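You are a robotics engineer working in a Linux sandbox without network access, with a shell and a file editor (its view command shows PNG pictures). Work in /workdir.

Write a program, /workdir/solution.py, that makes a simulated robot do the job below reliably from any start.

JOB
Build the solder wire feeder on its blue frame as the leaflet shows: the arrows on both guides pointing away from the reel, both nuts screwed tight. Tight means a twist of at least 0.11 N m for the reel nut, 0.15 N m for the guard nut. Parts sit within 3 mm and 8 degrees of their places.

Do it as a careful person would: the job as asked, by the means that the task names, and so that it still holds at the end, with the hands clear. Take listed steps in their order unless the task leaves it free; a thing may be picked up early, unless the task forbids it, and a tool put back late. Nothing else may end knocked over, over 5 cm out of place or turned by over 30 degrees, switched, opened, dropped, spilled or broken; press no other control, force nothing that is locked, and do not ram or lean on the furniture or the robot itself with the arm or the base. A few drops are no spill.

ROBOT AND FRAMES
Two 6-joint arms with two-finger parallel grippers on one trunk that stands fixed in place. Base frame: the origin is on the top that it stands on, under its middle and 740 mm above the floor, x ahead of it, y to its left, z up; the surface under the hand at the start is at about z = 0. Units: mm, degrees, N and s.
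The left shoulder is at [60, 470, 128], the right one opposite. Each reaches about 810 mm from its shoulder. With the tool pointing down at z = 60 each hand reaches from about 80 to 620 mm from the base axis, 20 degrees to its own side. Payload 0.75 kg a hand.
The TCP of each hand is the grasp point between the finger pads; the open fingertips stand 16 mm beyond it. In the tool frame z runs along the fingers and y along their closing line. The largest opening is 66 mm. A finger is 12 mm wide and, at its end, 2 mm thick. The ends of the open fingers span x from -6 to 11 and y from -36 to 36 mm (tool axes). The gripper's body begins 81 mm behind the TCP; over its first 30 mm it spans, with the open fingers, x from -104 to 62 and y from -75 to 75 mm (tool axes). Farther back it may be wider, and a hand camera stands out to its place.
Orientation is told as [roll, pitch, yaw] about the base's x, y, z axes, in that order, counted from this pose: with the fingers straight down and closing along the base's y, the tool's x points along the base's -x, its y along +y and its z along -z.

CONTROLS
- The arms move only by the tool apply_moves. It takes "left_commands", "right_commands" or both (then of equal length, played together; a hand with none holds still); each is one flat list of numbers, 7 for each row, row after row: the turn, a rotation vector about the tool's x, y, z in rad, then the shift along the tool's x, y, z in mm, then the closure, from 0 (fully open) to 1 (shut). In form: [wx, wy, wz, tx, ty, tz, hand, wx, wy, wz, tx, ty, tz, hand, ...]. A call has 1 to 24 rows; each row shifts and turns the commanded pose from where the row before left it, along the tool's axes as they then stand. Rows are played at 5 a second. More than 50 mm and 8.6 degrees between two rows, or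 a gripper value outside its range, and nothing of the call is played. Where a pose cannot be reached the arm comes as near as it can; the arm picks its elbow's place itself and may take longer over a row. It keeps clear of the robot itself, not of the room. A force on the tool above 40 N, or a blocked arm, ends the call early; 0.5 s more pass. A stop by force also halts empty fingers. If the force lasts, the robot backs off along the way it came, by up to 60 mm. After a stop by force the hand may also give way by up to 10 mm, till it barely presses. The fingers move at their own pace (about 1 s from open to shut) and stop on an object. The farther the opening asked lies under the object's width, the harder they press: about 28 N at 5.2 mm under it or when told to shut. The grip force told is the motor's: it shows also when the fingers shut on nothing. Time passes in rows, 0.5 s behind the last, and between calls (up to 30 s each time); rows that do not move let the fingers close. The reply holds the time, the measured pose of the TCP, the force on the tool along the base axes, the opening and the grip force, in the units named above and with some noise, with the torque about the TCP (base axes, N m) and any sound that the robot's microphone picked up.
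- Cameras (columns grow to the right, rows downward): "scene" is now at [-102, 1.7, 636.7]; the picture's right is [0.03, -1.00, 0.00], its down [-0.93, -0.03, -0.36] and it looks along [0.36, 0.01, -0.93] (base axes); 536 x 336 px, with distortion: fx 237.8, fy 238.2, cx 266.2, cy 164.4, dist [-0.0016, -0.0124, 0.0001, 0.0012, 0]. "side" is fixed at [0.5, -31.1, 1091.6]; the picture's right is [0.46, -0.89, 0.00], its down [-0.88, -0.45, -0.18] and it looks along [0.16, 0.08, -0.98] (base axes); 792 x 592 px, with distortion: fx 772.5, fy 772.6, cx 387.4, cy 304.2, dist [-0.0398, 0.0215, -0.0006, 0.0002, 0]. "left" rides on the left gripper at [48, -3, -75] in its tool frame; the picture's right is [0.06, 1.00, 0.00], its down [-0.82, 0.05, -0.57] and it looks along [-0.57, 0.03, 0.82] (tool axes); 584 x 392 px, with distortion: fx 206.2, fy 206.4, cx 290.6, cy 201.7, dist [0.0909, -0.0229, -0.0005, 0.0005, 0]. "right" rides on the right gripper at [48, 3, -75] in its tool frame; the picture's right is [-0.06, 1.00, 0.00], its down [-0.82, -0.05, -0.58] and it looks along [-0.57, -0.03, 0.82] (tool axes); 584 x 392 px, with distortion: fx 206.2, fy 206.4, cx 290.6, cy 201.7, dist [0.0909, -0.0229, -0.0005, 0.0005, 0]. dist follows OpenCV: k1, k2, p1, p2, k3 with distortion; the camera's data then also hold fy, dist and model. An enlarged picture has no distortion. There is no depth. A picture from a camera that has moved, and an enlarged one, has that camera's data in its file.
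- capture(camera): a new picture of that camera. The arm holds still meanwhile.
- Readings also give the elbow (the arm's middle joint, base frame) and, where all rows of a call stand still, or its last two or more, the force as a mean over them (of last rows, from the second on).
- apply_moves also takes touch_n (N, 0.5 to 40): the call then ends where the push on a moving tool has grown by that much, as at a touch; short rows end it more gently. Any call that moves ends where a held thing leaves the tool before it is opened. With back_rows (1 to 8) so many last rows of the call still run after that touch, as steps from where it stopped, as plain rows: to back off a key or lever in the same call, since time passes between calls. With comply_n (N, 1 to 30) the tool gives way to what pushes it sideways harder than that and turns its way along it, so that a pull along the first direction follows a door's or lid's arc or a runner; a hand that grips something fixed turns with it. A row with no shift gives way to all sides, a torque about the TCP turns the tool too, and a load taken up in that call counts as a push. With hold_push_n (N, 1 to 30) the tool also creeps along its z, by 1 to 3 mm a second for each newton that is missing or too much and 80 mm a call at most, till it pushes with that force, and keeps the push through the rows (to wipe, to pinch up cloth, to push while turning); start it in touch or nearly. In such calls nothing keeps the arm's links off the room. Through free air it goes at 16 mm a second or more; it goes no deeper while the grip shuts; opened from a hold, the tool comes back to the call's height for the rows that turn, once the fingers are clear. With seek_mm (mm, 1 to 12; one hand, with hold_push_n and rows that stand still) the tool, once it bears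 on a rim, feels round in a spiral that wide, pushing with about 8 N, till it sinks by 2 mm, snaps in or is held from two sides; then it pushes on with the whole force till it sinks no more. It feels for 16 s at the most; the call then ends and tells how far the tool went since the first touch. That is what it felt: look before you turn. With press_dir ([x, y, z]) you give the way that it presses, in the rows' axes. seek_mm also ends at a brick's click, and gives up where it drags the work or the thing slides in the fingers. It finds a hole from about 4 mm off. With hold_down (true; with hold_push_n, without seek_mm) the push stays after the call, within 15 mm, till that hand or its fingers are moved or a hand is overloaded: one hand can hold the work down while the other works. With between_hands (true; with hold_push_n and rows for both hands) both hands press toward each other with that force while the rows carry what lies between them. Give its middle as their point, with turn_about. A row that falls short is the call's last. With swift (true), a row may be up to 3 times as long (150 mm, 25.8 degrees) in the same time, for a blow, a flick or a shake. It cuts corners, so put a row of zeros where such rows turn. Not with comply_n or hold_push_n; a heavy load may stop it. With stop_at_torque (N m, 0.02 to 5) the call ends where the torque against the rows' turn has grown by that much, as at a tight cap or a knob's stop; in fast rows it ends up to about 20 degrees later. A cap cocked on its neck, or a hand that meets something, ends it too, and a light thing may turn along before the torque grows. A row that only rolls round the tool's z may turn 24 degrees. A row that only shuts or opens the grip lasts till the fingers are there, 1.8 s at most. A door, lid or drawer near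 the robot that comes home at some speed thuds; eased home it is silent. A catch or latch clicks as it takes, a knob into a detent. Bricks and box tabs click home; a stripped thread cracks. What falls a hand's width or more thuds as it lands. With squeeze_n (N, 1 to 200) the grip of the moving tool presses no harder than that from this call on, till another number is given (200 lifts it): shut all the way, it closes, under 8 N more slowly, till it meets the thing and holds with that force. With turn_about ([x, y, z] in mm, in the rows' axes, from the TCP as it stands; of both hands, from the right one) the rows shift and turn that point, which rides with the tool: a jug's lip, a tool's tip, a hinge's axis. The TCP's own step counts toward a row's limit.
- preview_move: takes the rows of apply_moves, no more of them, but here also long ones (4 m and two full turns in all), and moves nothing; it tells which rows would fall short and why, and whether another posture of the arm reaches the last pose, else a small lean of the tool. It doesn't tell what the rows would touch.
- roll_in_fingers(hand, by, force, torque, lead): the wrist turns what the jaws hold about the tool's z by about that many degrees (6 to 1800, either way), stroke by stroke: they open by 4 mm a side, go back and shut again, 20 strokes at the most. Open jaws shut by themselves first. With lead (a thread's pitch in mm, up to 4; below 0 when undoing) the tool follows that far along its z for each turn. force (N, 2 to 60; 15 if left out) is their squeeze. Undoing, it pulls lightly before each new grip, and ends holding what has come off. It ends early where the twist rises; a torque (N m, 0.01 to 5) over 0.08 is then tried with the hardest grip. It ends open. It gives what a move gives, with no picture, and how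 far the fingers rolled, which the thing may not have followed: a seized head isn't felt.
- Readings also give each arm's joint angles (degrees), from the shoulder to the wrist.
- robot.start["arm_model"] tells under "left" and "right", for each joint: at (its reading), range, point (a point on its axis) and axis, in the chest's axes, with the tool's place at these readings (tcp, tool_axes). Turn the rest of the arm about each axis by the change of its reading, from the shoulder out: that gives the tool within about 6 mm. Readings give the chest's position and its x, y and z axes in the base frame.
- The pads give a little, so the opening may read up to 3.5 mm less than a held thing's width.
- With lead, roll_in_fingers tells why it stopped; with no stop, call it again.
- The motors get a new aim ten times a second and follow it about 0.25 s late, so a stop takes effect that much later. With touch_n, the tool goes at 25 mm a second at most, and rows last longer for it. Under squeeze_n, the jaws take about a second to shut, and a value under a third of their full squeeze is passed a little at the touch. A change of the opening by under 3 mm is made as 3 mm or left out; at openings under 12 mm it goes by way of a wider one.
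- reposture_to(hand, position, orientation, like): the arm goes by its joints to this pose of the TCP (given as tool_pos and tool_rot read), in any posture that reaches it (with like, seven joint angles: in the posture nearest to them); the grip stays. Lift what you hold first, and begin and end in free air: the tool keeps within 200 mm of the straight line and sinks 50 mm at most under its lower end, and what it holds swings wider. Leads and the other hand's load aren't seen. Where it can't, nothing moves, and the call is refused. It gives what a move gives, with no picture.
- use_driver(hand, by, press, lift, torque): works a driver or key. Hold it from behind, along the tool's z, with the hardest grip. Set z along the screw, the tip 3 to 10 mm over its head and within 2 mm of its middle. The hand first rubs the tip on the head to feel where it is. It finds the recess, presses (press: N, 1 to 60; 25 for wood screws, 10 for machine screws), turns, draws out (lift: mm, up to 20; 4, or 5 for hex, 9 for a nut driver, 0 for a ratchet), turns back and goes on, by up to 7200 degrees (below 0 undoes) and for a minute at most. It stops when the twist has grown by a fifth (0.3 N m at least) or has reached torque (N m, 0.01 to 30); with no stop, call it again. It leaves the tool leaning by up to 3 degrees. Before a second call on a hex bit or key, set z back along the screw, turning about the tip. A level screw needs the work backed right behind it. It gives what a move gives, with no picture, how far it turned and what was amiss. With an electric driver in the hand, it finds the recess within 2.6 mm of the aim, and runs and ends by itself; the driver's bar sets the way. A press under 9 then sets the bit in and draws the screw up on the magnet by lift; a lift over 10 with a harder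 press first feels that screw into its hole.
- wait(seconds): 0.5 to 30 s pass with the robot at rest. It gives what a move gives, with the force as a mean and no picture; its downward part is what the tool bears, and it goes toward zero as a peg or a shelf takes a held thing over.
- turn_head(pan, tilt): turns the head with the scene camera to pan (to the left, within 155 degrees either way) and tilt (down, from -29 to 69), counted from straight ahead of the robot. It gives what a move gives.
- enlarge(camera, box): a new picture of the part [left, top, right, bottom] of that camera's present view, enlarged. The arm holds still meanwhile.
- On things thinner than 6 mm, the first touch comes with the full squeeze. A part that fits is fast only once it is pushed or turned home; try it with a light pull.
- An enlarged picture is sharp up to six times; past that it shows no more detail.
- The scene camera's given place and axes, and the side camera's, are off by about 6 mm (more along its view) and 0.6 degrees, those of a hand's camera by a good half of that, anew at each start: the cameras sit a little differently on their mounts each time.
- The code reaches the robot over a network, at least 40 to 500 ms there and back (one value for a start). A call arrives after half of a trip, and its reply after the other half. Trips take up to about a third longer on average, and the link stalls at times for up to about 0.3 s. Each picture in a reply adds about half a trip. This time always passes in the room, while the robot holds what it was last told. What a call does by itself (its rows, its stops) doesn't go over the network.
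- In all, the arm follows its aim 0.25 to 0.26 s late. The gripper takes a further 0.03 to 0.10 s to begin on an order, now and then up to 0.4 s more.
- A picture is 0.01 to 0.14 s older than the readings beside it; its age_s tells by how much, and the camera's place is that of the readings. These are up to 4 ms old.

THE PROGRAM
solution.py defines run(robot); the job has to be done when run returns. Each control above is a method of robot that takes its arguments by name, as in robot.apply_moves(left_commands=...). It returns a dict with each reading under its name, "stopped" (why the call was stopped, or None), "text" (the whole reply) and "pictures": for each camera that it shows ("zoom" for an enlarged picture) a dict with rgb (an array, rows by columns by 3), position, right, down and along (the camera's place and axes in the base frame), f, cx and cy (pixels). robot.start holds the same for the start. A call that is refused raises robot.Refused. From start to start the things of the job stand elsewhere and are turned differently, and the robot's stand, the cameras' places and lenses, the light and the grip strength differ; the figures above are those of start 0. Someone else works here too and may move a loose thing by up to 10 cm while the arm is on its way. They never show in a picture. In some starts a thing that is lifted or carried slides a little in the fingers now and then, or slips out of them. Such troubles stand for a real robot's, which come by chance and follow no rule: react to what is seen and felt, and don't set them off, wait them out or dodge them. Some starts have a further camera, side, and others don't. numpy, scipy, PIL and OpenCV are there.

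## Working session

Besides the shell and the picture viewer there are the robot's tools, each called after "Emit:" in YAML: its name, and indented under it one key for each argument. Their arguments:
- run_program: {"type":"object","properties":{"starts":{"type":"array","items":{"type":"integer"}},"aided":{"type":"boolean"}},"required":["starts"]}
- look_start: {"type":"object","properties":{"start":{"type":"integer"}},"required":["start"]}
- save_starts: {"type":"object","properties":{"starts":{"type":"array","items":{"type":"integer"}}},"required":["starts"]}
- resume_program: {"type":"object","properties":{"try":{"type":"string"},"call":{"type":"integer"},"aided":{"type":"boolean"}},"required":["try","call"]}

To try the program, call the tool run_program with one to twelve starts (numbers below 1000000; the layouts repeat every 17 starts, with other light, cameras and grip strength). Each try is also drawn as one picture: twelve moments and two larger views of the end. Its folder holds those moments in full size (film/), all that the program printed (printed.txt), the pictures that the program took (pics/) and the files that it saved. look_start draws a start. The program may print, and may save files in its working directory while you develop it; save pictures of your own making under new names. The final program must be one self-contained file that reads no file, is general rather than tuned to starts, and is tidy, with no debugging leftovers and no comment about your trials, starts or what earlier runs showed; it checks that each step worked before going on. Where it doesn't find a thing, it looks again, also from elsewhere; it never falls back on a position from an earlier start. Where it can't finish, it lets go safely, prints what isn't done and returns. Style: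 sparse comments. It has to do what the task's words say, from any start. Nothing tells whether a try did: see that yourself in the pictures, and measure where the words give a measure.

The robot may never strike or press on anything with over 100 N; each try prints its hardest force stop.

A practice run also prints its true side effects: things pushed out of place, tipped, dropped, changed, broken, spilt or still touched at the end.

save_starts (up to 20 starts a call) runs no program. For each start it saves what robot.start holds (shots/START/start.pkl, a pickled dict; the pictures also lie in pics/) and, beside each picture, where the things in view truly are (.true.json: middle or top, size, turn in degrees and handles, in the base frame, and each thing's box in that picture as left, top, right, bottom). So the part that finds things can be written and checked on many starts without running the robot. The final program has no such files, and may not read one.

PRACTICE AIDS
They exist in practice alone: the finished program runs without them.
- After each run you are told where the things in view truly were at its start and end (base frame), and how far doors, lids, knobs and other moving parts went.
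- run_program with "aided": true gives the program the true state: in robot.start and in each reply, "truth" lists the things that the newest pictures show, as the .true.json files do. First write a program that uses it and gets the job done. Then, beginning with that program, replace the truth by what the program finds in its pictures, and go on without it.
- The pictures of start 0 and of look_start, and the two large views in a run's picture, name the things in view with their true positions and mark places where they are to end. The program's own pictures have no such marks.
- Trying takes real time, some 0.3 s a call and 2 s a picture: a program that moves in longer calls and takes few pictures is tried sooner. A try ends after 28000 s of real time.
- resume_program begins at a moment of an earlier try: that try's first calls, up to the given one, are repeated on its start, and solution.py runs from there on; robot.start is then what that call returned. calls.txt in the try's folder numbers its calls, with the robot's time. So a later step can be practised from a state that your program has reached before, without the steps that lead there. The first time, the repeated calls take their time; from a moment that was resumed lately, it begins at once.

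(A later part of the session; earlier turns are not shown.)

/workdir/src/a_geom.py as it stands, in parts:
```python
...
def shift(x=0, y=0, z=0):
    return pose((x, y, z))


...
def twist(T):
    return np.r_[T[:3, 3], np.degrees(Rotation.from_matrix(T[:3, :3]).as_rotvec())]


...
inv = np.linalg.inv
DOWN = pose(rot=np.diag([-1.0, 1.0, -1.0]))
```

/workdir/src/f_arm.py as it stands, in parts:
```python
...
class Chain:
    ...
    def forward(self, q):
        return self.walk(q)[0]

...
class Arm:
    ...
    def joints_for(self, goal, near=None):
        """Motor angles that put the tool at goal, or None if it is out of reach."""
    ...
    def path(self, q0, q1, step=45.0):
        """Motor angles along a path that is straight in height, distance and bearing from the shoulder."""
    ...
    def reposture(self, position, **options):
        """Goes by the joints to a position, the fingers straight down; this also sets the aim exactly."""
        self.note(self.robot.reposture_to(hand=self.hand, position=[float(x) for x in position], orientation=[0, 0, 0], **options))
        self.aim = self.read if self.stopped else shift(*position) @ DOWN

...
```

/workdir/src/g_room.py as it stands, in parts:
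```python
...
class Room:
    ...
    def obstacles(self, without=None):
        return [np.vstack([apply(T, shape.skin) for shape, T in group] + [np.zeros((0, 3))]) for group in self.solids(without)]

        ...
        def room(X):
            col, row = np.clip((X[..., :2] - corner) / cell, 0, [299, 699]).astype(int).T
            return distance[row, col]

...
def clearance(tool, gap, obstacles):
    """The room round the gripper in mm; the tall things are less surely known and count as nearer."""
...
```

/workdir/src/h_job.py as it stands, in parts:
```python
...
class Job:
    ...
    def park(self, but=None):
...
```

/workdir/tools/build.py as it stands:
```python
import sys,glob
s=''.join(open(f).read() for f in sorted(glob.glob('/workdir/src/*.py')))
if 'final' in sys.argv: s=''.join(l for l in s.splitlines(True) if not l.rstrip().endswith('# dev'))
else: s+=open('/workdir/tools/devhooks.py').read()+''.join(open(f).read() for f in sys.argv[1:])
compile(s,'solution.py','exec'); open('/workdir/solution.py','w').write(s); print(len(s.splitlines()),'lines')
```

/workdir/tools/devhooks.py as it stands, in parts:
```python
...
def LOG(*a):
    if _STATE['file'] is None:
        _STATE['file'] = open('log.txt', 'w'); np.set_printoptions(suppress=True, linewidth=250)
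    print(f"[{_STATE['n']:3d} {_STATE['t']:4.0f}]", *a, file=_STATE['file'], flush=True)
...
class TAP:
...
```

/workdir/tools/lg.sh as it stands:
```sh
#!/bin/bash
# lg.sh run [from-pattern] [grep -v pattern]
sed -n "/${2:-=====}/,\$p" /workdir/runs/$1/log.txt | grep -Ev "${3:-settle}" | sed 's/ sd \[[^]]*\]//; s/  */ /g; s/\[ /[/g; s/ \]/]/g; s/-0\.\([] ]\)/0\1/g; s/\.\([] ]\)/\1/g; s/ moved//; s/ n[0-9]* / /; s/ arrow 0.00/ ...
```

```bash
cd /workdir; for s in 2 6 8 9; do echo == $s; grep -E "undo|tighten" runs/024_start$s/log.txt | cut -c1-200 | head -20; done
```

```text
== 2
[586  652] tighten 0.07 -151 -127 Tz -0.12 F [ 0.8  0.1 -0.1] gap 24.1
[614  674] undo guard nut [ 15 -33 -31 -23 -18 -21 -22 -17 -13 -14 -15 -14 -10  -7 -11  -8  -6  -9  -7  -5 -10] 24.8
[633  695] tighten 0.07 -155 -132 Tz -0.11 F [ 0.  -0.9 -0.6] gap 24.1
[863  963] tighten 0.07 -151 -137 Tz -0.25 F [-0.5  1.   0.6] gap 32.9
[892  986] undo reel nut [ -5 -27 -26 -25 -25 -21 -18 -20 -15 -12 -15 -15 -11 -14 -13  -8 -10 -11 -14 -12  -8] 32.6
[910 1005] tighten 0.07 -157 -142 Tz -0.24 F [-0.3  1.4 -0.1] gap 32.9
== 6
[687  889] tighten 0.07 -160 -138 Tz 0.01 F [-1.7  2.4 -4.4] gap 24.6
[715  916] undo guard nut [ 16 -20 -24 -30 -30 -26 -22 -19 -16 -14 -16 -16 -11 -14  -7  -8  -5  -5  -4 -12  -3] 24.0
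[730  934] tighten 0.07 -158 -141 Tz -0.1 F [-2.1  2.2 -0.2] gap 24.6
[972 1242] tighten 0.07 -156 -147 Tz -0.1 F [0.6 1.3 1.6] gap 31.9
[1002 1271] undo reel nut [ 16 -23 -25 -24 -22 -21 -18 -17 -15  -8  -7  -7  -6  -7  -8 -11  -9  -6  -8  -7 -10] 32.1
[1019 1290] tighten 0.07 -156 -147 Tz -0.27 F [0.9 0.5 1. ] gap 31.9
== 8
[756  866] tighten 0.07 -158 -144 Tz -0.06 F [-0.4  1.7 -1.4] gap 24.6
[787  892] undo guard nut [  0 -10 -27 -30 -31 -25 -24 -25 -21 -19 -15 -15 -13 -12 -10 -11  -8 -10  -7  -5 -11] 24.2
[805  912] tighten 0.07 -153 -139 Tz -0.02 F [-0.6  2.2 -0.4] gap 25.0
[1062 1199] tighten 0.07 -160 -155 Tz -0.03 F [ 0.1 -0.8  2.4] gap 32.4
[1090 1223] undo reel nut [ 11 -30 -29 -26 -24 -21 -19 -23 -15 -13 -11 -10 -10  -5  -8  -8  -6  -6  -7 -10  -8] 32.8
[1107 1240] tighten 0.07 -154 -144 Tz -0.25 F [ 0.  -1.1  4.7] gap 32.8
== 9
[529  752] tighten 0.07 -155 -134 Tz -0.13 F [-0.6 -0.7  0.2] gap 24.2
[557  781] undo guard nut [  2 -26 -20 -18 -17 -17 -14 -10 -15  -8  -8  -6  -9  -8  -9  -8  -7  -9  -9 -12  -9] 24.5
[575  802] tighten 0.07 -154 -152 Tz -0.25 F [-0.6 -0.9 -0.8] gap 24.8
[2382 2802] tighten 0.07 -60 -44 Tz -0.25 F [-0.8  1.8  0.2] gap 32.2
[2412 2835] undo reel nut [ 14 -28 -26 -19 -23 -18 -15 -17 -14  -8  -5 -12  -4 -10  -8  -6  -9 -12 -11 -12  -8] 32.2
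[4965 5632] tighten 0.07 53 60 Tz 0.25 F [ 0.8  2.5 10. ] gap 32.9
[4980 5649] tighten 0.05 51 56 Tz -0.24 F [-0.1  0.9  1.3] gap 32.9
[5008 5678] undo reel nut [ 20 -24 -28 -24 -20 -19 -20 -15 -13 -10  -5  -4  -8  -7  -9  -5 -10  -8 -10  -7 -10] 32.9
[5039 5715] tighten 0.07 47 58 Tz -0.21 F [0.4 1.8 0.6] gap 32.9
```

```bash
cd /workdir && W=150 tools/lg.sh 024_start9 "===== reel nut" "settle|centre|pressed|refine|gripped|STOP" | head -150
```

```text
[695 937] ===== reel nut
[697 944] parked left jump [2.4 1.6 -1.5 0.4 5.2 0.1] drift [0.9 0.3 -0.5] bias [-0.5 -0.3 -0.8 0.3 0.5 -0.7]
[708 946] unseen []
[710 946] plan left g0 cost 10.1 q6 [-30, -47] 
[712 956] spot [(1.13, array([-13., -4., -7]))]
[721 965] held 0.63 [-1 0.2 -1.1 -0.2 -0.1 0] gap 32.5
[723 970] held 0.63 [0.2 0 -0.2 0 -0.2 0] gap 32.5
[724 970] frame 0.73/0.57 [-0.4 -0.3 0.9 -0.6 -0.3 0.1]
[726 972] held 0.65 [0 0 0 -0.1 0.2 0] gap 32.5
[727 972] frame 0.74/0.55 [-0.4 0.1 0.3 0.2 -0.3 0]
[729 975] sink 6.0 -> -0.9 F [1.4 -4.7 7.5]
[730 976] sink -0.9 -> -0.9 F [1.2 -4.3 6.3]
[730 976] in [0.1 0.5 7.4 0.1 0.1 0.2] F [1.2 -4.3 6.3]
[731 976] held 0.61 [-0.1 0 -0.1 0.5 -0.4 0] gap 32.5
[732 978] sink 7.5 -> 7.5 F [0.6 -1 12.8]
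[733 980] sink 7.5 -> 7.4 F [0.4 1.9 13.1]
[733 980] down [0.3 0.5 7.4 0.4 -0.8 0.3] F [0.4 1.9 13.1]
[734 980] held 0.60 [0 0 -0.1 0.6 0.2 0] gap 32.5
[735 980] frame 0.74/0.60 [-0.5 0 0 -0.1 0.2 0]
[735 980] seat [0.2 0.7 7.4 -0.1 -0.4 0.3]
[736 980] sweep [46 56] 46
[738 983] stroke 46 55 [106.3 5.9 107.8] Tz 0.1 F [0.5 -2.8 10.2] gap 32.5
[742 986] nut [0.8 -0.4 7.8 -0.2 -0.2 -135.4]
[747 993] stroke 47 55 [106.7 5.7 109.5] Tz 0.06 F [-1.1 -3.1 9.4] gap 32.9
[751 996] nut [1 -0.5 8.1 0 -0.3 -134.9]
[754 1000] stroke 46 55 [107 6.3 110.3] Tz 0.07 F [-0.8 0 10.7] gap 32.2
[758 1004] nut [0.7 -0.6 7.5 -0.2 -0.2 -134.9]
[763 1010] stroke 46 55 [106.4 5.8 109.2] Tz 0.07 F [0.8 2 6.2] gap 32.2
[767 1014] nut [0.9 -0.5 7.9 -0.5 -0.5 -134.9]
[774 1022] stroke 47 55 [106.2 5.7 111] Tz 0.08 F [-0.6 -2.4 9.6] gap 32.9
[778 1026] nut [0.7 -0.6 7.5 -0.7 -0.3 -134.8]
[783 1032] stroke 46 56 [106.9 6 110.3] Tz 0.06 F [-0.6 -0.6 9] gap 32.9
[787 1035] nut [0.5 -0.8 7.5 -0.8 -0.3 -134.6]
[792 1042] stroke 46 55 [107.5 6.6 109.3] Tz 0.08 F [1.1 -1.7 9.7] gap 31.9
[796 1045] nut [0.7 -0.6 7.6 -0.5 0 -134.7]
[801 1051] stroke 46 56 [105.7 5.3 110] Tz 0.06 F [-0.2 0.3 10.2] gap 32.5
[805 1055] nut [0.6 -0.5 7.3 -0.7 0.3 -134.9]
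[811 1062] stroke 47 55 [106.1 5.5 110] Tz 0.1 F [-0.2 -2.2 11.3] gap 32.9
[815 1066] nut [0.8 -0.1 7.9 -0.7 0.2 -134.6]
[818 1070] stroke 46 55 [106.1 5.6 109.9] Tz 0.06 F [-0.7 -0.2 7.1] gap 32.5
[822 1073] nut [0.3 -0.5 7.4 -0.6 0 -134.5]
[829 1082] stroke 46 55 [106.4 5.8 109.4] Tz 0.06 F [0.5 -1 10.1] gap 32.2
[833 1085] nut [0.9 -0.3 7.7 -0.4 -0.2 -134.4]
[836 1090] stroke 46 55 [106.8 6.4 109.4] Tz 0.04 F [0.3 -1.5 9.5] gap 32.9
[840 1093] nut [0.6 -0.8 7.3 -0.3 -0.3 -134.5]
[843 1098] stroke 46 55 [106.6 6.3 109.6] Tz 0.05 F [-0.4 1.4 5.9] gap 32.5
[847 1101] nut [0.9 -0.1 7.6 -0.2 -0.3 -134.7]
[850 1105] stroke 46 55 [106.9 6.7 109.8] Tz 0.01 F [0.7 0.8 3.4] gap 31.9
[854 1109] nut [0.7 -0.8 7.4 -0.2 -0.4 -134.8]
[858 1114] stroke 46 55 [106.1 5.6 110.7] Tz 0.07 F [0.8 1.7 8.5] gap 32.9
[862 1117] nut [0.7 -0.5 7.4 0 0.2 -135.1]
[866 1123] stroke 47 56 [105.2 4.8 110.4] Tz 0.05 F [-0.1 -1.9 9.5] gap 32.9
[870 1126] nut [0.9 -0.4 7.4 -0.4 0.4 -134.8]
[876 1134] stroke 47 55 [106.9 6.4 110] Tz 0.07 F [-1.6 -2.7 9.8] gap 31.9
[880 1137] nut [0.5 -0.3 7.2 -0.6 0.4 -134.5]
[884 1142] stroke 46 55 [105.8 5.3 109.9] Tz 0.08 F [0 0.3 10.9] gap 32.5
[888 1146] nut [0.9 -0.2 7.5 -0.6 0.6 -134.6]
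[892 1151] stroke 46 56 [105.9 5 110.5] Tz 0.06 F [-0.6 -2.4 10.3] gap 32.9
[896 1155] nut [0.6 -0.7 7 -0.8 0.4 -134.8]
[899 1159] stroke 46 55 [106.2 5.5 110.6] Tz 0.09 F [0.4 -1.8 9.4] gap 32.5
[903 1162] nut [0.8 -0.7 7.4 -0.8 0.1 -134.7]
[906 1167] stroke 46 55 [106.5 5.8 110.4] Tz 0.04 F [-0.6 -1 5.7] gap 32.2
[910 1170] nut [0.5 -0.8 6.9 -0.9 -0.3 -134.4]
[913 1174] stroke 46 55 [106.6 5.8 109.9] Tz 0.1 F [-0.5 -1.6 10.1] gap 32.9
[917 1178] nut [0.6 -0.8 7.2 -0.7 -0.5 -134.4]
[920 1182] stroke 46 55 [106.8 5.9 109.9] Tz 0.06 F [-0.6 -0.8 9.2] gap 32.9
[924 1185] nut [0.6 -0.7 7 -0.6 -0.4 -134.1]
[927 1190] stroke 46 55 [106.9 6.4 110.1] Tz 0.06 F [-0.1 -0.8 5.4] gap 31.9
[931 1193] nut [0.5 -0.5 6.8 -0.6 -0.5 -134.1]
[936 1199] stroke 46 55 [106.1 5.8 109.6] Tz 0.07 F [-0.1 1.1 6.6] gap 32.5
[940 1203] nut [0.6 -0.5 7.3 -0.4 0.1 -134.6]
[944 1208] stroke 46 55 [106.2 5.4 110.8] Tz 0.07 F [-0.6 -0.5 10.8] gap 32.9
[948 1211] nut [0.5 -0.6 7 -0.4 0.5 -134.7]
[952 1217] stroke 46 55 [106 5.7 110.4] Tz 0.08 F [0.3 1.2 7.5] gap 32.2
[956 1220] nut [0.7 -0.4 7.2 -0.4 0.5 -134.5]
[959 1225] stroke 46 55 [106.9 6.3 110.5] Tz 0.04 F [1.4 -2.6 11] gap 32.2
[963 1228] nut [0.6 -0.7 6.8 -0.4 0.1 -134.6]
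[970 1237] stroke 46 55 [105 4.9 111] Tz 0.07 F [-2.1 1.4 7.8] gap 32.9
[974 1241] nut [0.7 -0.2 7.2 -0.5 0.4 -134.8]
[978 1246] stroke 47 56 [107.2 6.8 108.5] Tz 0.09 F [-2 2 6.4] gap 32.5
[982 1250] nut [0.3 -0.4 6.7 -0.4 0.4 -134.7]
[989 1258] stroke 46 55 [105.3 5.1 108.4] Tz 0.08 F [0.8 2.6 10.9] gap 32.2
[993 1261] nut [0.4 -0.4 6.9 -0.5 0.2 -134.5]
[1000 1270] stroke 46 55 [105.8 5.5 110.3] Tz 0.07 F [-0.5 3.7 6.3] gap 32.9
[1004 1273] nut [0.3 -0.3 7 -0.8 0.2 -134.6]
[1007 1278] stroke 46 55 [105.4 5.2 110.2] Tz 0.06 F [-0.2 0 11.6] gap 32.9
[1011 1281] nut [0.3 -0.4 6.8 -0.9 -0.2 -134.2]
[1014 1285] stroke 46 55 [104.9 5.3 109.8] Tz 0.08 F [-0.1 -0.8 9.7] gap 32.2
[1018 1289] nut [0.4 -0.4 6.7 -1 -0.1 -134.2]
[1023 1296] stroke 46 55 [106.4 5.7 108.5] Tz 0.03 F [-1.3 3.1 5.7] gap 32.5
[1027 1299] nut [0.5 -0.5 6.6 -0.6 0.5 -134.3]
[1030 1304] stroke 46 55 [106.9 6 108.6] Tz 0.09 F [-0.2 -0.5 10.3] gap 32.9
[1034 1307] nut [0.7 -0.2 7 -0.5 0.6 -134.5]
[1039 1313] stroke 46 56 [106.5 5.8 109.2] Tz 0.09 F [-0.3 0.7 9.5] gap 32.2
[1043 1317] nut [0.3 -0.6 6.3 -0.8 0.2 -134.5]
[1048 1323] stroke 46 55 [106.3 5.8 107.1] Tz 0.08 F [0.4 1.3 8.8] gap 32.5
[1052 1327] nut [0.6 0 7 -0.6 0.6 -134.6]
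[1058 1334] stroke 46 55 [106 5.8 110.4] Tz 0.07 F [-0.3 -0.6 10.5] gap 32.9
[1062 1338] nut [0.6 -0.8 6.4 -0.7 0.6 -134.7]
[1066 1343] stroke 46 56 [105.5 5.3 109.8] Tz 0.08 F [-0.9 0.8 7.8] gap 32.5
[1070 1346] nut [0.5 -0.3 6.9 -0.8 0.6 -134.6]
[1074 1352] stroke 46 56 [107.2 6.4 106.9] Tz 0.05 F [-1.2 0 6.5] gap 31.9
[1078 1355] nut [0.4 -0.3 6.7 -0.6 0.8 -134.6]
[1084 1363] stroke 46 55 [106.7 6.2 108] Tz 0.09 F [0.6 -0.8 3.2] gap 32.9
[1088 1366] nut [0.3 -0.4 6.3 -0.6 0.2 -134.5]
[1091 1371] stroke 46 55 [107 6.9 106.6] Tz 0.11 F [0.2 -2.5 2.9] gap 32.9
[1095 1374] nut [0.6 -0.5 6.9 -0.4 -0.2 -134.4]
[1102 1383] stroke 46 55 [105.3 5 110.2] Tz 0.05 F [-0.7 -0.5 10.6] gap 32.2
[1106 1387] nut [0.3 -0.7 6.3 -0.6 0 -134.4]
[1110 1392] stroke 46 55 [105.2 5.2 111] Tz 0.07 F [0.2 -1.7 10.8] gap 32.5
[1114 1396] nut [0.5 -0.2 6.7 -0.5 0.1 -134.8]
[1118 1401] stroke 47 55 [106.5 6.1 110.1] Tz 0.07 F [-1.8 3.4 6.8] gap 32.9
[1122 1404] nut [0.3 -0.3 6.1 -0.6 0.2 -134.6]
[1125 1409] stroke 46 55 [106.6 6.5 110] Tz 0.09 F [-0.4 2.9 5.7] gap 32.5
[1129 1412] nut [0.5 -0.2 6.6 -0.7 0 -134.4]
[1133 1417] stroke 46 55 [106 5.5 109.2] Tz 0.08 F [-1.3 4.5 9.3] gap 32.2
[1137 1421] nut [0.4 -0.3 6.3 -0.8 0.3 -134.6]
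[1140 1425] stroke 46 55 [106.1 5.9 108.9] Tz 0.1 F [0.8 -0.8 9.4] gap 32.9
[1144 1428] nut [0.4 -0.1 6.4 -0.9 0.1 -134.7]
[1147 1433] stroke 46 55 [106.3 6.4 109.1] Tz 0.08 F [0.1 -2.7 9.1] gap 32.9
[1151 1436] nut [0.3 -0.4 6.2 -1 0 -134.3]
[1154 1441] stroke 45 55 [106.3 6.6 109] Tz 0.07 F [-0.2 -0.2 6.2] gap 31.9
[1158 1444] nut [0.2 -0.3 6.2 -1 -0.2 -134.3]
[1165 1453] stroke 46 55 [106.2 6.3 107.4] Tz 0.07 F [1 -0.9 5] gap 32.5
[1169 1456] nut [0.4 -0.3 6.4 -0.6 -0.5 -134.6]
[1172 1460] stroke 46 55 [106.1 6.3 107.3] Tz 0.07 F [0.4 -0.1 4.8] gap 32.9
[1176 1464] nut [0.3 -0.5 6.2 -0.8 -0.9 -134.7]
[1181 1470] stroke 46 56 [105.9 5.9 110] Tz 0.07 F [0.5 -1 8.8] gap 32.5
[1185 1474] nut [0.4 -0.4 6.5 -0.6 -0.5 -134.6]
[1192 1483] stroke 46 55 [105.3 5.2 110.1] Tz 0.08 F [-1.2 -2.1 8.4] gap 32.5
[1196 1486] nut [0.4 -0.3 6 -0.6 -0.4 -134.6]
[1199 1490] stroke 46 55 [106.2 6.5 110.3] Tz 0.07 F [1.3 -2.4 8.9] gap 32.9
[1203 1494] nut [0.5 -0.1 6.2 -0.5 -0.5 -134.4]
[1209 1501] stroke 46 55 [105.8 5.9 107.8] Tz 0.09 F [0.8 -0.9 8.6] gap 32.5
[1213 1505] nut [0 -0.3 5.9 -0.7 -0.7 -134.8]
[1218 1511] stroke 47 55 [105.9 6.6 106.4] Tz 0.08 F [-1.7 2.2 3.9] gap 32.2
[1222 1514] nut [0.2 -0.2 6.3 -0.7 -0.7 -134.6]
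[1226 1520] stroke 46 56 [106.5 6.8 109] Tz 0.09 F [1.2 0.8 7.6] gap 32.9
[1230 1523] nut [0.3 -0.3 6 -0.5 -0.6 -134.8]
[1235 1530] stroke 46 55 [105.8 6 108.7] Tz 0.06 F [0 -1.4 10.1] gap 32.9
[1239 1533] nut [0.4 -0.1 6 -0.4 -0.2 -135]
[1242 1538] stroke 46 55 [105.7 6.1 108.9] Tz 0.07 F [0.6 2.4 11.3] gap 31.9
[1246 1541] nut [0.4 0 6 -0.5 0 -134.9]
[1249 1545] stroke 46 55 [105.1 5.5 109.1] Tz 0.07 F [-0.8 5.7 9.2] gap 32.5
[1253 1549] nut [0.1 -0.3 5.8 -0.6 0.3 -134.7]
[1259 1556] stroke 46 55 [106.4 6.3 106.8] Tz 0.03 F [-0.3 0.9 5.9] gap 32.9
[1263 1560] nut [0.4 0.1 6.2 -0.9 -0.1 -134.5]
[1267 1565] stroke 46 55 [106.2 6.2 109.2] Tz 0.08 F [0 -0.9 6.1] gap 32.2
[1271 1568] nut [0 -0.1 5.7 -0.7 -0.2 -134.6]
[1274 1573] stroke 46 55 [106 6.2 110] Tz 0.05 F [0.2 -1.2 6.6] gap 32.2
```

```bash
cd /workdir && for s in 2 6 8 9; do ls -l --time-style=full-iso runs/024_start$s | awk '{print $6,$7,$9}' | sort | sed -n '2p;$p' ; ls -l --time-style=full-iso runs/024_start$s/pics | awk '{print $6,$7,$9}' | sort | sed -n '2p;$p'; ls runs/024_start$s/pics | wc -l; done; for s in 0 1 3 12; do ls -l --time-style=full-iso runs/023_start$s | awk '{print $6,$7,$9}' | sort | sed -n '2p;$p'; done; du -sh runs; df -h /workdir | tail -1; grep -E "sweep|plan|TROUBLE|preview" runs/024_start9/log.txt | cut -c1-220 | tail -30
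```

```text
1970-01-01 00:00:00.000000000 calls.txt
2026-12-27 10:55:19.975398675 film
1970-01-01 00:00:00.000000000 000_left.json
1970-01-01 00:00:00.000000000 962_left.png
662
1970-01-01 00:00:00.000000000 calls.txt
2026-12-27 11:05:02.803419977 film
1970-01-01 00:00:00.000000000 000_left.json
1970-01-01 00:00:00.000000000 997_zoom.png
782
1970-01-01 00:00:00.000000000 calls.txt
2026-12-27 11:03:37.879416873 film
1970-01-01 00:00:00.000000000 000_left.json
1970-01-01 00:00:00.000000000 999_zoom.png
832
1970-01-01 00:00:00.000000000 calls.txt
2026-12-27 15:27:17.227995058 film
1970-01-01 00:00:00.000000000 000_left.json
1970-01-01 00:00:00.000000000 998_zoom.png
1728
1970-01-01 00:00:00.000000000 calls.txt
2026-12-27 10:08:50.139296709 film
1970-01-01 00:00:00.000000000 calls.txt
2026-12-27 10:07:14.139293200 film
1970-01-01 00:00:00.000000000 calls.txt
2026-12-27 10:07:28.191293714 film
1970-01-01 00:00:00.000000000 calls.txt
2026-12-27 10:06:09.011290820 film
3.1G	runs
/dev/vda        252G  4.6G   77G   6% /
[ 72  112] plan left g1 cost 8.0 q6 [-7, -103] 
[123  181] plan right g0 cost 12.5 q6 [50, -17] 
[172  240] plan right g1 cost 13.1 q6 [3, -8] 
[223  302] plan left g8 cost 25.1 q6 [27, -31] to [310. 390.]
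[260  354] plan left g1 cost 11.3 q6 [-13, -98] 
[311  420] plan right g0 cost 10.9 q6 [3, 68] 
[360  477] plan right g0 cost 18.0 q6 [-120, 69] 
[413  545] plan right g0 cost 8.6 q6 [34, 116] 
[463  603] sweep [-155.  155.] 115
[531  752] sweep [-154.  156.] -134
[563  786] sweep [-154.  156.] -154
[596  818] plan right g0 cost 18.6 q6 [-46, 114] 
[658  889] plan left g0 cost 9.0 q6 [5, 58] 
[710  946] plan left g0 cost 10.1 q6 [-30, -47] 
[736  980] sweep [46. 56.] 46
[2086 2462] TROUBLE the reel nut does not get tight
[2095 2474] plan right g0 cost 13.4 q6 [-51, -50] 
[2105 2487] sweep [-61. -41.] -51
[2383 2802] sweep [-54. -44.] -44
[2417 2841] sweep [-54. -54.] -54
[3660 4201] TROUBLE the reel nut does not get tight
[3667 4205] plan right g0 cost 15.3 q6 [-52, -52] 
[3678 4219] sweep [-53. -53.] -53
[4918 5576] TROUBLE the reel nut does not get tight
[4925 5580] plan right g0 cost 18.0 q6 [51, 51] 
[4935 5596] sweep [51. 61.] 51
[4982 5649] sweep [46. 66.] 56
[5015 5685] sweep [47. 67.] 47
```

View /workdir/runs/024_start9/film.png

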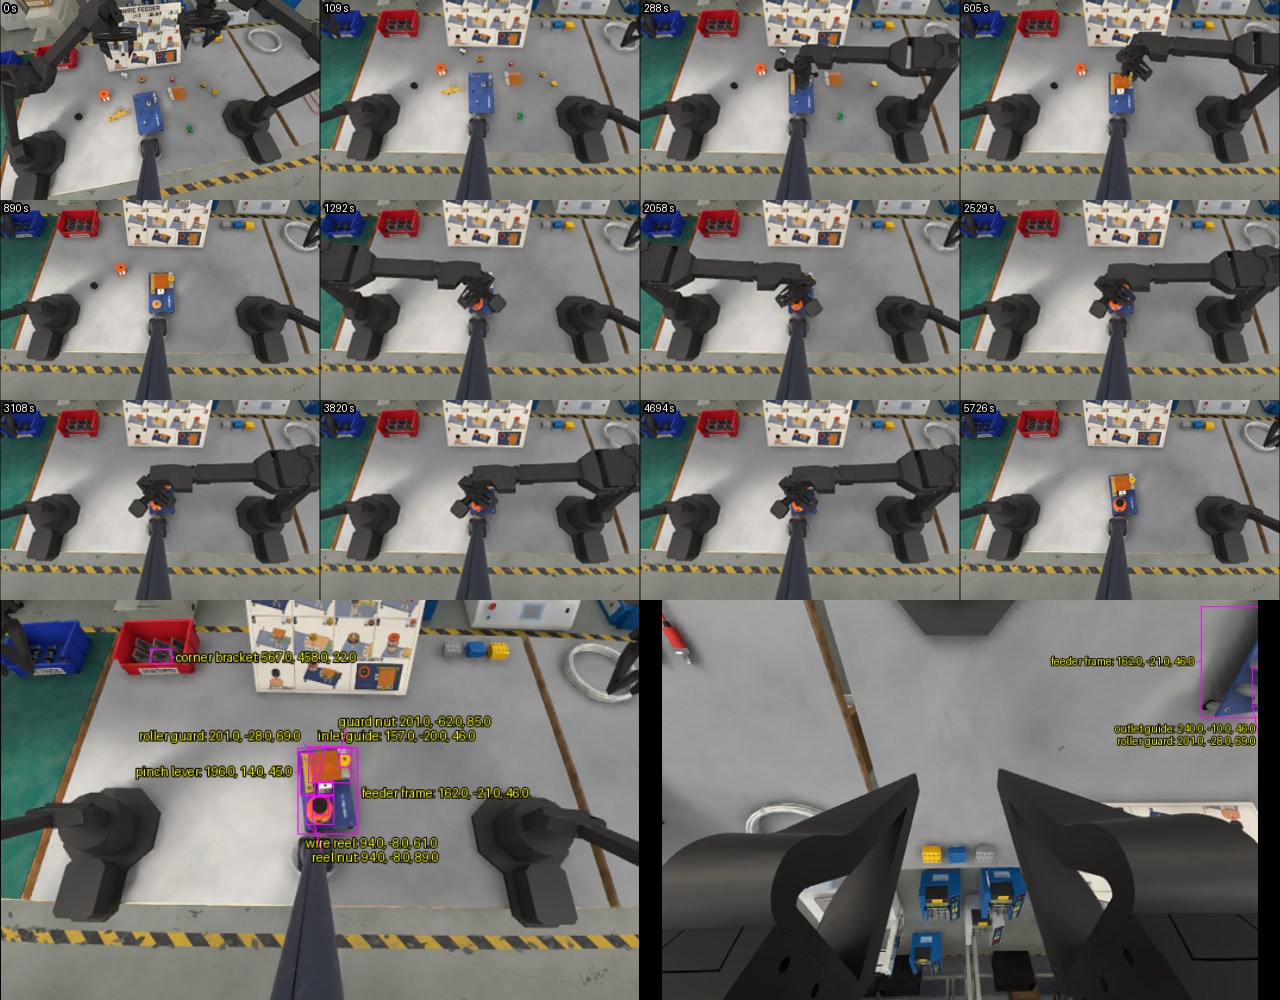

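```bash
cd /workdir && cat tools/devhooks.py; cat > /tmp/t30.py <<'E'
import json,glob,numpy as np
for s in range(17):
    f=glob.glob(f'/workdir/shots/{s}/pics/*scene.true.json')[0]
    d=json.load(open(f))
    things=d if isinstance(d,list) else d.get('things',d)
    t=[t for t in things if t['name']=='feeder frame'][0]
    m=np.array(t['middle'][:2]); a=np.radians(t.get('turn',t.get('turn_deg',0)))
    R=np.array([[np.cos(a),-np.sin(a)],[np.sin(a),np.cos(a)]])
    print(s,m,round(np.degrees(a)),(m+R@[-66,22]).round(),(m+R@[34,-45]).round())
E
python3 /tmp/t30.py || head -c 600 shots/0/pics/*scene.true.json
```

```text
_STATE = dict(n=0, t=0.0, pic=0, file=None)
def LOG(*a):
    if _STATE['file'] is None:
        _STATE['file'] = open('log.txt', 'w'); np.set_printoptions(suppress=True, linewidth=250)
    print(f"[{_STATE['n']:3d} {_STATE['t']:4.0f}]", *a, file=_STATE['file'], flush=True)
def SHOW(tag, views, items, arm=None, kind=None):
    import pickle
    _STATE['pic'] += 1
    out = []
    for view in views:
        im = view.rgb.astype(np.uint8).copy()
        for shape, T, others in items:
            t = Trace(shape, T, view, others, spacing=5.0)
            for (u, v), s in zip(t.uv, t.solid):
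                cv2.circle(im, (int(u * 16), int(v * 16)), 10, (0, 255, 0) if s >= 0 else (255, 0, 255), -1, cv2.LINE_AA, 4)
        out.append(im)
    out = [cv2.resize(o, out[0].shape[1::-1]) for o in out]
    cv2.imwrite(f"v{_STATE['n']:03d}_{tag}.jpg", np.hstack(out)[..., ::-1])
    with open('fits.pkl', 'ab') as f:
        pickle.dump(dict(n=_STATE['n'], tag=tag, poses=[v.pose for v in views], f=[v.f[0] for v in views], tool=getattr(views[0], 'tool', None), T=[i[1] for i in items], gap=arm and arm.gap, hand=arm and arm.hand, kind=kind and kind.name), f)
class TAP:
    def __init__(s, robot): s._r = robot; s.start = robot.start; s.Refused = robot.Refused
    def __getattr__(s, name):
        def call(**k):
            _STATE['n'] += 1
            r = getattr(s._r, name)(**k); _STATE['t'] = r.get('time_s', _STATE['t'])
            if 'left_finger_gap' in r: _STATE['gap'] = (r['left_finger_gap'], r['right_finger_gap'])
            return r
        return call
{"time_s": 0.0, "things": [{"name": "feeder frame", "centre": [161.0, 27.0, 46.0], "size": [204.0, 116.0, 91.0], "yaw": -93.0, "tilt": 0, "foot_top_z": [0.0, 91.0], "box": [219, 130, 297, 177]}, {"name": "cork brake disc", "centre": [319.0, 338.0, 6.0], "size": [42.0, 42.0, 11.0], "yaw": 90.0, "tilt": 0, "foot_top_z": [0.0, 11.0], "box": [154, 98, 169, 112]}, {"name": "wire reel", "centre": [107.0, 189.0, 18.0], "size": [54.0, 54.0, 36.0], "yaw": 138.0, "tilt": 0, "foot_top_z": [0.0, 36.0], "box": [187, 158, 210, 181]}, {"name": "pinch lever", "centre": [212.0, 419.0, 13.0], "size": [104.0, 49Traceback (most recent call last):
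  File "/tmp/t30.py", line 7, in <module>
    m=np.array(t['middle'][:2]); a=np.radians(t.get('turn',t.get('turn_deg',0)))
               ~^^^^^^^^^^
KeyError: 'middle'
```

```bash
cd /workdir && cat src/a_geom.py src/b_shape.py src/c_view.py
```

```text
"""Builds the solder wire feeder with two arms, guided by the head and hand cameras."""
import collections
import functools
import itertools

import cv2
import numpy as np
from scipy.optimize import least_squares
from scipy.spatial import ConvexHull
from scipy.spatial.transform import Rotation


# ---------------------------------------------------------------- poses (4 x 4, mm and degrees)

def pose(p=(0, 0, 0), rot=None):
    T = np.eye(4)
    T[:3, 3] = p
    if rot is not None:
        T[:3, :3] = rot
    return T


def turn(x=0, y=0, z=0):
    return pose(rot=Rotation.from_euler("xyz", [x, y, z], degrees=True).as_matrix())


def shift(x=0, y=0, z=0):
    return pose((x, y, z))


def apply(T, X):
    return np.asarray(X, float) @ T[:3, :3].T + T[:3, 3]


def twist(T):
    return np.r_[T[:3, 3], np.degrees(Rotation.from_matrix(T[:3, :3]).as_rotvec())]


def untwist(d):
    return pose(d[:3], Rotation.from_rotvec(np.radians(d[3:])).as_matrix())


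def yaw_of(T):
    return np.degrees(np.arctan2(T[1, 0] - T[0, 1], T[0, 0] + T[1, 1]))


def tilt_of(T):
    return np.degrees(np.arccos(np.clip(T[2, 2], -1, 1)))


def upright(T, z):
    return shift(*T[:2, 3], z) @ turn(z=yaw_of(T))


def wrap(a, period=360):
    return (a + period / 2) % period - period / 2


def norm(v):
    return np.linalg.norm(v, axis=-1)


inv = np.linalg.inv
DOWN = pose(rot=np.diag([-1.0, 1.0, -1.0]))


# ---------------------------------------------------------------- shapes made of convex solids

def ring(x, y, z, r, n=24, phase=0):
    a = np.radians(phase + np.arange(n) * 360 / n)
    return np.c_[x + r * np.cos(a), y + r * np.sin(a), np.full(n, float(z))]


def lathe(x, y, profile, n=24, phase=0):
    return np.vstack([ring(x, y, z, r, n, phase) for r, z in profile])


def rect(x0, x1, y0, y1, z, corner=0.0):
    if not corner:
        return np.array([[x0, y0, z], [x1, y0, z], [x1, y1, z], [x0, y1, z]], float)
    centres = [(x1 - corner, y1 - corner), (x0 + corner, y1 - corner), (x0 + corner, y0 + corner), (x1 - corner, y0 + corner)]
    return np.vstack([ring(x, y, z, corner, 8, 90 * k)[:3] for k, (x, y) in enumerate(centres)])


def block(x0, x1, y0, y1, z0, z1, bevel=0.0, corner=0.0):
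    if not bevel:
        return np.vstack([rect(x0, x1, y0, y1, z, corner) for z in (z0, z1)])
    inner = [rect(x0 + bevel, x1 - bevel, y0 + bevel, y1 - bevel, z, corner / 2) for z in (z0, z1)]
    return np.vstack(inner + [rect(x0, x1, y0, y1, z, corner) for z in (z0 + bevel, z1 - bevel)])


def rod(x0, x1, y, z, r0, r1):
    return lathe(-z, y, [(r0, x0), (r1, x1)], 12)[:, [2, 1, 0]] * [1, 1, -1]


class Shape:
    """Solids give outlines and hide things; marks are closed lines on them, bores lie just under a top.

    Each comes with a weight that tells how well its edges show in a picture.
    """

    def __init__(self, solids, marks=(), bores=()):
        self.first_bore = sum(len(v) for v, _ in [*solids, *marks])
        marks = [*marks, *bores]
        groups = [v for v, _ in solids] + [v for v, _ in marks]
        ends = np.cumsum([len(v) for v in groups])
        index = [np.arange(e - len(v), e) for e, v in zip(ends, groups)]
        self.points = np.vstack(groups)
        self.solids = [(i, w) for i, (_, w) in zip(index, solids)]
        self.marks = [(i, w) for i, (_, w) in zip(index[len(solids):], marks)]
        self.planes = [np.unique(ConvexHull(v).equations.round(4), axis=0) for v, _ in solids]
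        self.balls = [(v.mean(0), norm(v - v.mean(0)).max()) for v, _ in solids]

    def solid(self, k):
        return self.points[self.solids[k][0]]

    def skin(self):
        """Points along the edges between each solid's corners, some 6 mm apart."""
        points = []
        for k in range(len(self.solids)):
            corners = self.solid(k)
            pairs = corners[ConvexHull(corners).simplices[:, [0, 1, 1, 2, 2, 0]].reshape(-1, 2)]
            points += [np.linspace(a, b, int(norm(a - b) / 6) + 2) for a, b in pairs]
        points = np.vstack(points)
        return points[np.unique(np.round(points / 4), axis=0, return_index=True)[1]]

    def distance(self, X):
        """How near the nearest of the points X comes, at least."""
        return min((X @ planes[:, :3].T + planes[:, 3]).max(1).min() for planes in self.planes) if len(X) else np.inf

    def hides(self, eye, X, margin=-0.05, skip=None):
        """Which of the points X are out of sight from eye (both in the shape's own frame)."""
        hidden = np.zeros(len(X), bool)
        ray = X - eye
        unit = ray / norm(ray)[:, None]
        for k, (planes, (centre, radius)) in enumerate(zip(self.planes, self.balls)):
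            near = ~hidden & (norm(np.cross(unit, centre - eye)) < radius + 2 * abs(margin))
            if skip is not None:
                near &= skip != k
            if not near.any():
                continue
            height = planes[:, :3] @ eye + planes[:, 3] - margin
            rate = ray[near] @ planes[:, :3].T
            t = -height / np.where(np.abs(rate) < 1e-9, 1e-9, rate)
            enter = np.where(rate < 0, t, 0).max(1)
            leave = np.where(rate >= 0, t, 1).min(1)
            hidden[np.flatnonzero(near)[enter < leave]] = True
        return hidden

    def edges(self, view, T):
        """Vertex pairs of the outlines and marks, with their weights and solids (-1 for marks)."""
        cam = apply(inv(view.pose) @ T, self.points)
        out = []
        for k, (index, weight) in enumerate(self.solids):
            if weight and cam[index, 2].min() > 3:
                flat = (cam[index, :2] / cam[index, 2:]).astype(np.float32)
                loop = index[cv2.convexHull(flat, returnPoints=False).ravel()]
                out.append(np.c_[loop, np.roll(loop, -1), np.tile([weight, k], (len(loop), 1))])
        for index, weight in self.marks:
            if cam[index, 2].min() > 3:
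                out.append(np.c_[index, np.roll(index, -1), np.tile([weight, -1], (len(index), 1))])
        return np.vstack(out) if out else np.zeros((0, 4))


# ---------------------------------------------------------------- pictures and edge fitting

class View:
    """A picture with its lens, and its camera's pose as the robot reads it."""

    def __init__(self, picture):
        self.rgb = np.asarray(picture["rgb"], np.float32)
        self.smooth = cv2.GaussianBlur(self.rgb, (0, 0), 0.7)
        axes = np.array([picture["right"], picture["down"], picture["along"]], float).T
        self.pose = pose(picture["position"], Rotation.from_matrix(axes).as_matrix())
        self.f = np.array([picture["f"], picture.get("fy", picture["f"])], float)
        self.centre = np.array([picture["cx"], picture["cy"]], float)
        self.dist = np.array(picture.get("dist", np.zeros(5)), float)
        self.size = np.array(self.rgb.shape[1::-1])

    def pixels(self, X):
        cam = apply(inv(self.pose), X)
        x, y = np.moveaxis(np.clip(cam[..., :2] / np.maximum(cam[..., 2:], 1e-3), -1.75, 1.75), -1, 0)
        k1, k2, p1, p2, k3 = self.dist
        r2 = x * x + y * y
        held = np.minimum(r2, 3.0)
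        gain = 1 + held * (k1 + held * (k2 + held * k3))
        bent = [x * gain + 2 * p1 * x * y + p2 * (r2 + 2 * x * x), y * gain + p1 * (r2 + 2 * y * y) + 2 * p2 * x * y]
        return np.stack(bent, -1) * self.f + self.centre

    def rays(self, uv):
        lens = np.array([[self.f[0], 0, self.centre[0]], [0, self.f[1], self.centre[1]], [0, 0, 1]])
        flat = cv2.undistortPoints(np.array(uv, float).reshape(-1, 1, 2), lens, self.dist).reshape(-1, 2)
        return np.c_[flat, np.ones(len(flat))] @ self.pose[:3, :3].T

    def on_plane(self, uv, z, T=np.eye(4)):
        """Where pixels meet the plane at height z of the frame T, in that frame."""
        eye, rays = apply(inv(T), self.pose[:3, 3]), self.rays(uv) @ T[:3, :3]
        return eye + rays * ((z - eye[2]) / np.minimum(rays[:, 2], -1e-3))[:, None]

    def inside(self, uv, margin=0):
        return np.all((uv >= margin) & (uv <= self.size - 1 - margin), axis=-1)

    def sample(self, image, uv):
        uv = uv.astype(np.float32)
        return cv2.remap(image, uv[..., 0], uv[..., 1], cv2.INTER_LINEAR, borderMode=cv2.BORDER_REPLICATE)


class Trace:
    """Points on a shape's visible edges in one view, and the picture's edges across each of them."""

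    def __init__(self, shape, T, view, others=(), spacing=4.0):
        self.view = view
        edges = shape.edges(view, T)
        i, j = edges[:, 0].astype(int), edges[:, 1].astype(int)
        world = apply(T, shape.points)
        depth = apply(inv(view.pose), world)[:, 2]
        span = norm(world[i] - world[j]) * view.f[0] / np.minimum(depth[i], depth[j]).clip(40)
        span = np.where(span < 30, norm(view.pixels(world[i]) - view.pixels(world[j])), span)
        total = np.r_[0, np.cumsum(span)]
        at = np.arange(spacing / 2, total[-1], spacing)
        e = np.searchsorted(total, at, side="right") - 1
        t = (at - total[e]) / span[e]
        X = world[i[e]] * (1 - t[:, None]) + world[j[e]] * t[:, None]
        keep = view.inside(view.pixels(X), 3)
        eye = view.pose[:3, 3]
        raised = apply(inv(T), X) + np.outer(i[e] >= shape.first_bore, [0, 0, 1.5])
        keep[keep] = ~shape.hides(apply(inv(T), eye), raised[keep], skip=edges[e[keep], 3])
        for other, To, margin in others:
            keep[keep] = ~other.hides(apply(inv(To), eye), apply(inv(To), X[keep]), margin)
        e, X = e[keep], X[keep]
        self.i, self.j, self.t = i[e], j[e], t[keep]
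        self.weight, self.solid = edges[e, 2], edges[e, 3].astype(int)
        self.local = apply(inv(T), X)
        self.uv = view.pixels(X)
        way = world[self.j] - world[self.i]
        along = view.pixels(X + 0.1 * way / norm(way)[:, None]) - self.uv
        self.along = along / norm(along)[:, None].clip(1e-9)
        self.normal = self.along[:, ::-1] * [1, -1]
        self.px_per_mm = view.f[0] / norm(X - eye)

    def search(self, reach, key=None):
        """Offsets and strengths of the edges within reach pixels; key is the thing's colour map."""
        steps = np.arange(-int(reach) - 3, int(reach) + 4, dtype=float)
        line = self.uv[:, None] + self.normal[:, None] * steps[:, None]
        strips = [self.view.sample(self.view.smooth, line + self.along[:, None] * d) for d in (-1.5, 0, 1.5)]
        colour = np.mean(strips, axis=0)
        slope = norm(colour[:, 2:] - colour[:, :-2])
        left, mid, right = slope[:, :-2], slope[:, 1:-1], slope[:, 2:]
        peak = (mid >= left) & (mid > right) & self.view.inside(line[:, 2:-2], 1)
        self.offsets = steps[2:-2] + 0.5 * (left - right) / np.minimum(left - 2 * mid + right, -1e-6) * peak
        contrast = mid / (12 + 0.12 * colour[:, 2:-2].max(-1))
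        self.strength = peak * contrast ** 2 / (1 + contrast ** 2)
        if key is not None:
            inner = self.view.sample(key, line)
            drop = (inner[:, :-4] - inner[:, 4:]).clip(0, 1)
            self.strength *= np.where(self.solid[:, None] >= 0, 0.3 + 0.7 * np.sqrt(drop), 1)

    def match(self, T, sigma):
        """Distance of each point to its likeliest edge (px) and how well that edge fits, from 0 to 1."""
        moved = ((self.view.pixels(apply(T, self.local)) - self.uv) * self.normal).sum(1)
        gap = self.offsets - moved[:, None]
        merit = self.strength * np.exp(-0.5 * (gap / np.reshape(sigma, (-1, 1))) ** 2)
        best = merit.argmax(1)
        rows = np.arange(len(best))
        return gap[rows, best], merit[rows, best]

    def jacobian(self, T, axes):
        """Pixels across the edge for each mm and degree that the thing moves along and about axes."""
        X = apply(T, self.local)
        here = self.view.pixels(X)
        grad = np.stack([((self.view.pixels(X + 0.01 * a) - here) * self.normal).sum(1) * 100 for a in axes[:3, :3].T], 1)
        return np.c_[grad, np.radians(np.cross(apply(inv(axes), X), grad))]


class Fit:
    """Moves a shape from the pose prior until its edges lie on those of the pictures.

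    spread is the prior's uncertainty (3 x mm, 3 x degrees) along and about axes. score tells how well the
    edges fit, from 0 to 1, and weakest the same for those that fix its x or its y.
    """

    def __init__(self, shape, views, prior, spread, axes=None, others=(), reach=(3, 1.2, 0.5), key=None, start=None):
        axes = prior if axes is None else axes
        stiffness = np.diag(1 / np.square(np.asarray(spread, float)))
        T = prior if start is None else start
        self.pose, self.score, self.weakest, self.count, self.spread = T, 0.0, 0.0, 0, np.asarray(spread, float)
        for mm in reach:
            traces = [t for t in (Trace(shape, T, v, others) for v in views) if len(t.uv) > 3]
            if not traces:
                return
            for t in traces:
                t.reach = float(np.clip(mm * np.median(t.px_per_mm), 2.0, 40))
                t.search(t.reach * 1.5, key(t.view) if key else None)
            for narrow in (0.8, 0.6, 0.45, 0.35, 0.35):
                H = stiffness.copy()
                g = -stiffness @ twist(inv(axes) @ T @ inv(prior) @ axes)
                for t in traces:
                    gap, merit = t.match(T, max(t.reach * narrow, 0.8))
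                    J = t.jacobian(T, axes)
                    w = 0.25 * merit * t.weight / (0.3 ** 2 + (0.12 * t.px_per_mm) ** 2 + (0.1 * t.reach) ** 2)
                    H += J.T @ (J * w[:, None])
                    g += J.T @ (w * gap)
                T = axes @ untwist(np.linalg.solve(H, g)) @ inv(axes) @ T
        merit = np.concatenate([t.match(T, np.hypot(0.7, 0.2 * t.px_per_mm))[1] for t in traces])
        weight = np.concatenate([t.weight for t in traces])
        self.pose, self.traces, self.count = T, traces, len(weight)
        self.score = float(merit @ weight / weight.sum())
        telling = np.vstack([t.jacobian(T, T)[:, :2] / t.px_per_mm[:, None] for t in traces]) ** 2 * weight[:, None]
        self.weakest = float((merit @ telling / (telling.sum(0) + 5)).min())
        self.spread = np.sqrt(np.diag(inv(H)))



def best_of(fits):
    return max(fits, key=lambda fit: fit.score)


def hidden_by(view, others):
    """Which pixels of a picture the given shapes cover."""
    width, height = view.size
    uv = np.stack(np.meshgrid(np.arange(1.5, width, 4), np.arange(1.5, height, 4)), -1)
    eye = view.pose[:3, 3]
    X = eye + 600 * view.rays(uv)
    hidden = np.any([shape.hides(apply(inv(T), eye), apply(inv(T), X), margin) for shape, T, margin in others], axis=0)
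    return cv2.resize(hidden.reshape(uv.shape[:2]).astype(np.uint8), (int(width), int(height)), interpolation=cv2.INTER_NEAREST)
```

```bash
cd /workdir && sed -i "s/t\['middle'\]/t['centre']/; s/t.get('turn',t.get('turn_deg',0))/t['yaw']/" /tmp/t30.py && python3 /tmp/t30.py
cat > exp/mast.py <<'E'

def run(robot):
    robot = TAP(robot)
    job = Job(robot)
    for arm in job.arms:
        arm.reposture(arm.read[:3, 3] + [-20, 30 * arm.side, 25])
    job.park()
    arm = job.arms[0]
    obst = job.room.obstacles()
    for (x, y, z) in ((106, 6, 108), (90, 6, 108), (75, 6, 108), (60, 6, 108), (70, -70, 108), (40, 80, 108), (90, 6, 30), (110, 6, 30)):
        q = arm.joints_for(shift(x, y, z) @ DOWN)
        out = []
        for roll in range(-150, 151, 30):
            qq = np.r_[q[:5], roll]
            T = arm.chain.forward(qq)
            q0 = arm.joints_for(shift(110, 30, 60) @ T, qq)
            aims = [arm.aim] + [arm.chain.forward(p) for p in arm.path(arm.q, q0, 200)[::3]] + [arm.chain.forward(q0), T]
            steps = [twist(inv(a) @ b) for a, b in zip(aims, aims[1:])]
            rows = [float(v) for d in steps for v in (*np.radians(d[3:]), *d[:3], 0.4)]
            r = robot.preview_move(left_commands=rows)
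            bad = "left hand would fall short" in r
            LOG((x, y, z), roll, "model", round(clearance(T, 40, obst), 1), r["text"][:260] if bad else "ok")
E
python3 tools/build.py exp/mast.py
```

```text
0 [161.  27.] -93 [186.  92.] [114.  -5.]
1 [251.  66.] -7 [188.  96.] [279.  17.]
2 [246.  39.] 3 [179.  58.] [282.  -4.]
3 [310. -77.] -149 [378. -62.] [258. -56.]
4 [223.  63.] -88 [243. 130.] [179.  27.]
5 [181.  89.] 57 [127.  46.] [237.  93.]
6 [240.  59.] 90 [218.  -7.] [285.  93.]
7 [280. -31.] 85 [252. -95.] [328.  -1.]
8 [223.  86.] 71 [181.  31.] [277. 103.]
9 [172. -13.] 2 [105.   7.] [208. -57.]
10 [193.  83.] 166 [252.  46.] [171. 135.]
11 [199.  65.] -99 [231. 127.] [149.  38.]
12 [233. 133.] -92 [257. 198.] [187. 101.]
13 [200.  79.] -1 [134. 102.] [233.  33.]
14 [181. -33.] -171 [250. -44.] [140.   6.]
15 [203. -74.] -175 [271. -90.] [165. -32.]
16 [174. 138.] -159 [244. 141.] [126. 168.]
1700 lines
```

Emit:
run_program:
  starts: [9]

```text
start 9: the program ran to its end; ended at 44 s after 94 calls; force stops 0; side effects: none; picture: runs/025_start9/film.png
truly, at the start (base frame, mm): feeder frame middle [172.0, -13.0, 46.0], turned 2.0 degrees; cork brake disc middle [375.0, -6.0, 6.0], turned -163.0 degrees; wire reel middle [298.0, 190.0, 18.0], turned -75.0 degrees; pinch lever middle [191.0, 131.0, 13.0], turned 105.0 degrees; drive roller middle [278.0, -330.0, 8.0], turned -47.0 degrees; pinch roller middle [343.0, -173.0, 8.0], turned 86.0 degrees; inlet guide middle [408.0, 87.0, 14.0], turned 149.0 degrees; outlet guide middle [58.0, -189.0, 14.0], turned 92.0 degrees; roller guard middle [257.0, -178.0, 7.0], turned -177.0 degrees; reel nut middle [207.0, 316.0, 10.0], turned -159.0 degrees; guard nut middle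 [226.0, -376.0, 10.0], turned -109.0 degrees; leaflet middle [555.0, -39.0, 133.0], turned -91.0 degrees
truly, at the end (base frame, mm): feeder frame middle [172.0, -13.0, 46.0], turned 2.0 degrees; cork brake disc middle [375.0, -6.0, 6.0], turned -163.0 degrees; wire reel middle [298.0, 190.0, 18.0], turned -75.0 degrees; pinch lever middle [191.0, 131.0, 13.0], turned 105.0 degrees; drive roller middle [278.0, -330.0, 8.0], turned -47.0 degrees; pinch roller middle [343.0, -173.0, 8.0], turned 86.0 degrees; inlet guide middle [408.0, 87.0, 14.0], turned 149.0 degrees; outlet guide middle [58.0, -189.0, 14.0], turned 92.0 degrees; roller guard middle [257.0, -178.0, 7.0], turned -177.0 degrees; reel nut middle [207.0, 316.0, 10.0], turned -159.0 degrees; guard nut middle [226.0, -376.0, 10.0], turned -109.0 degrees
```

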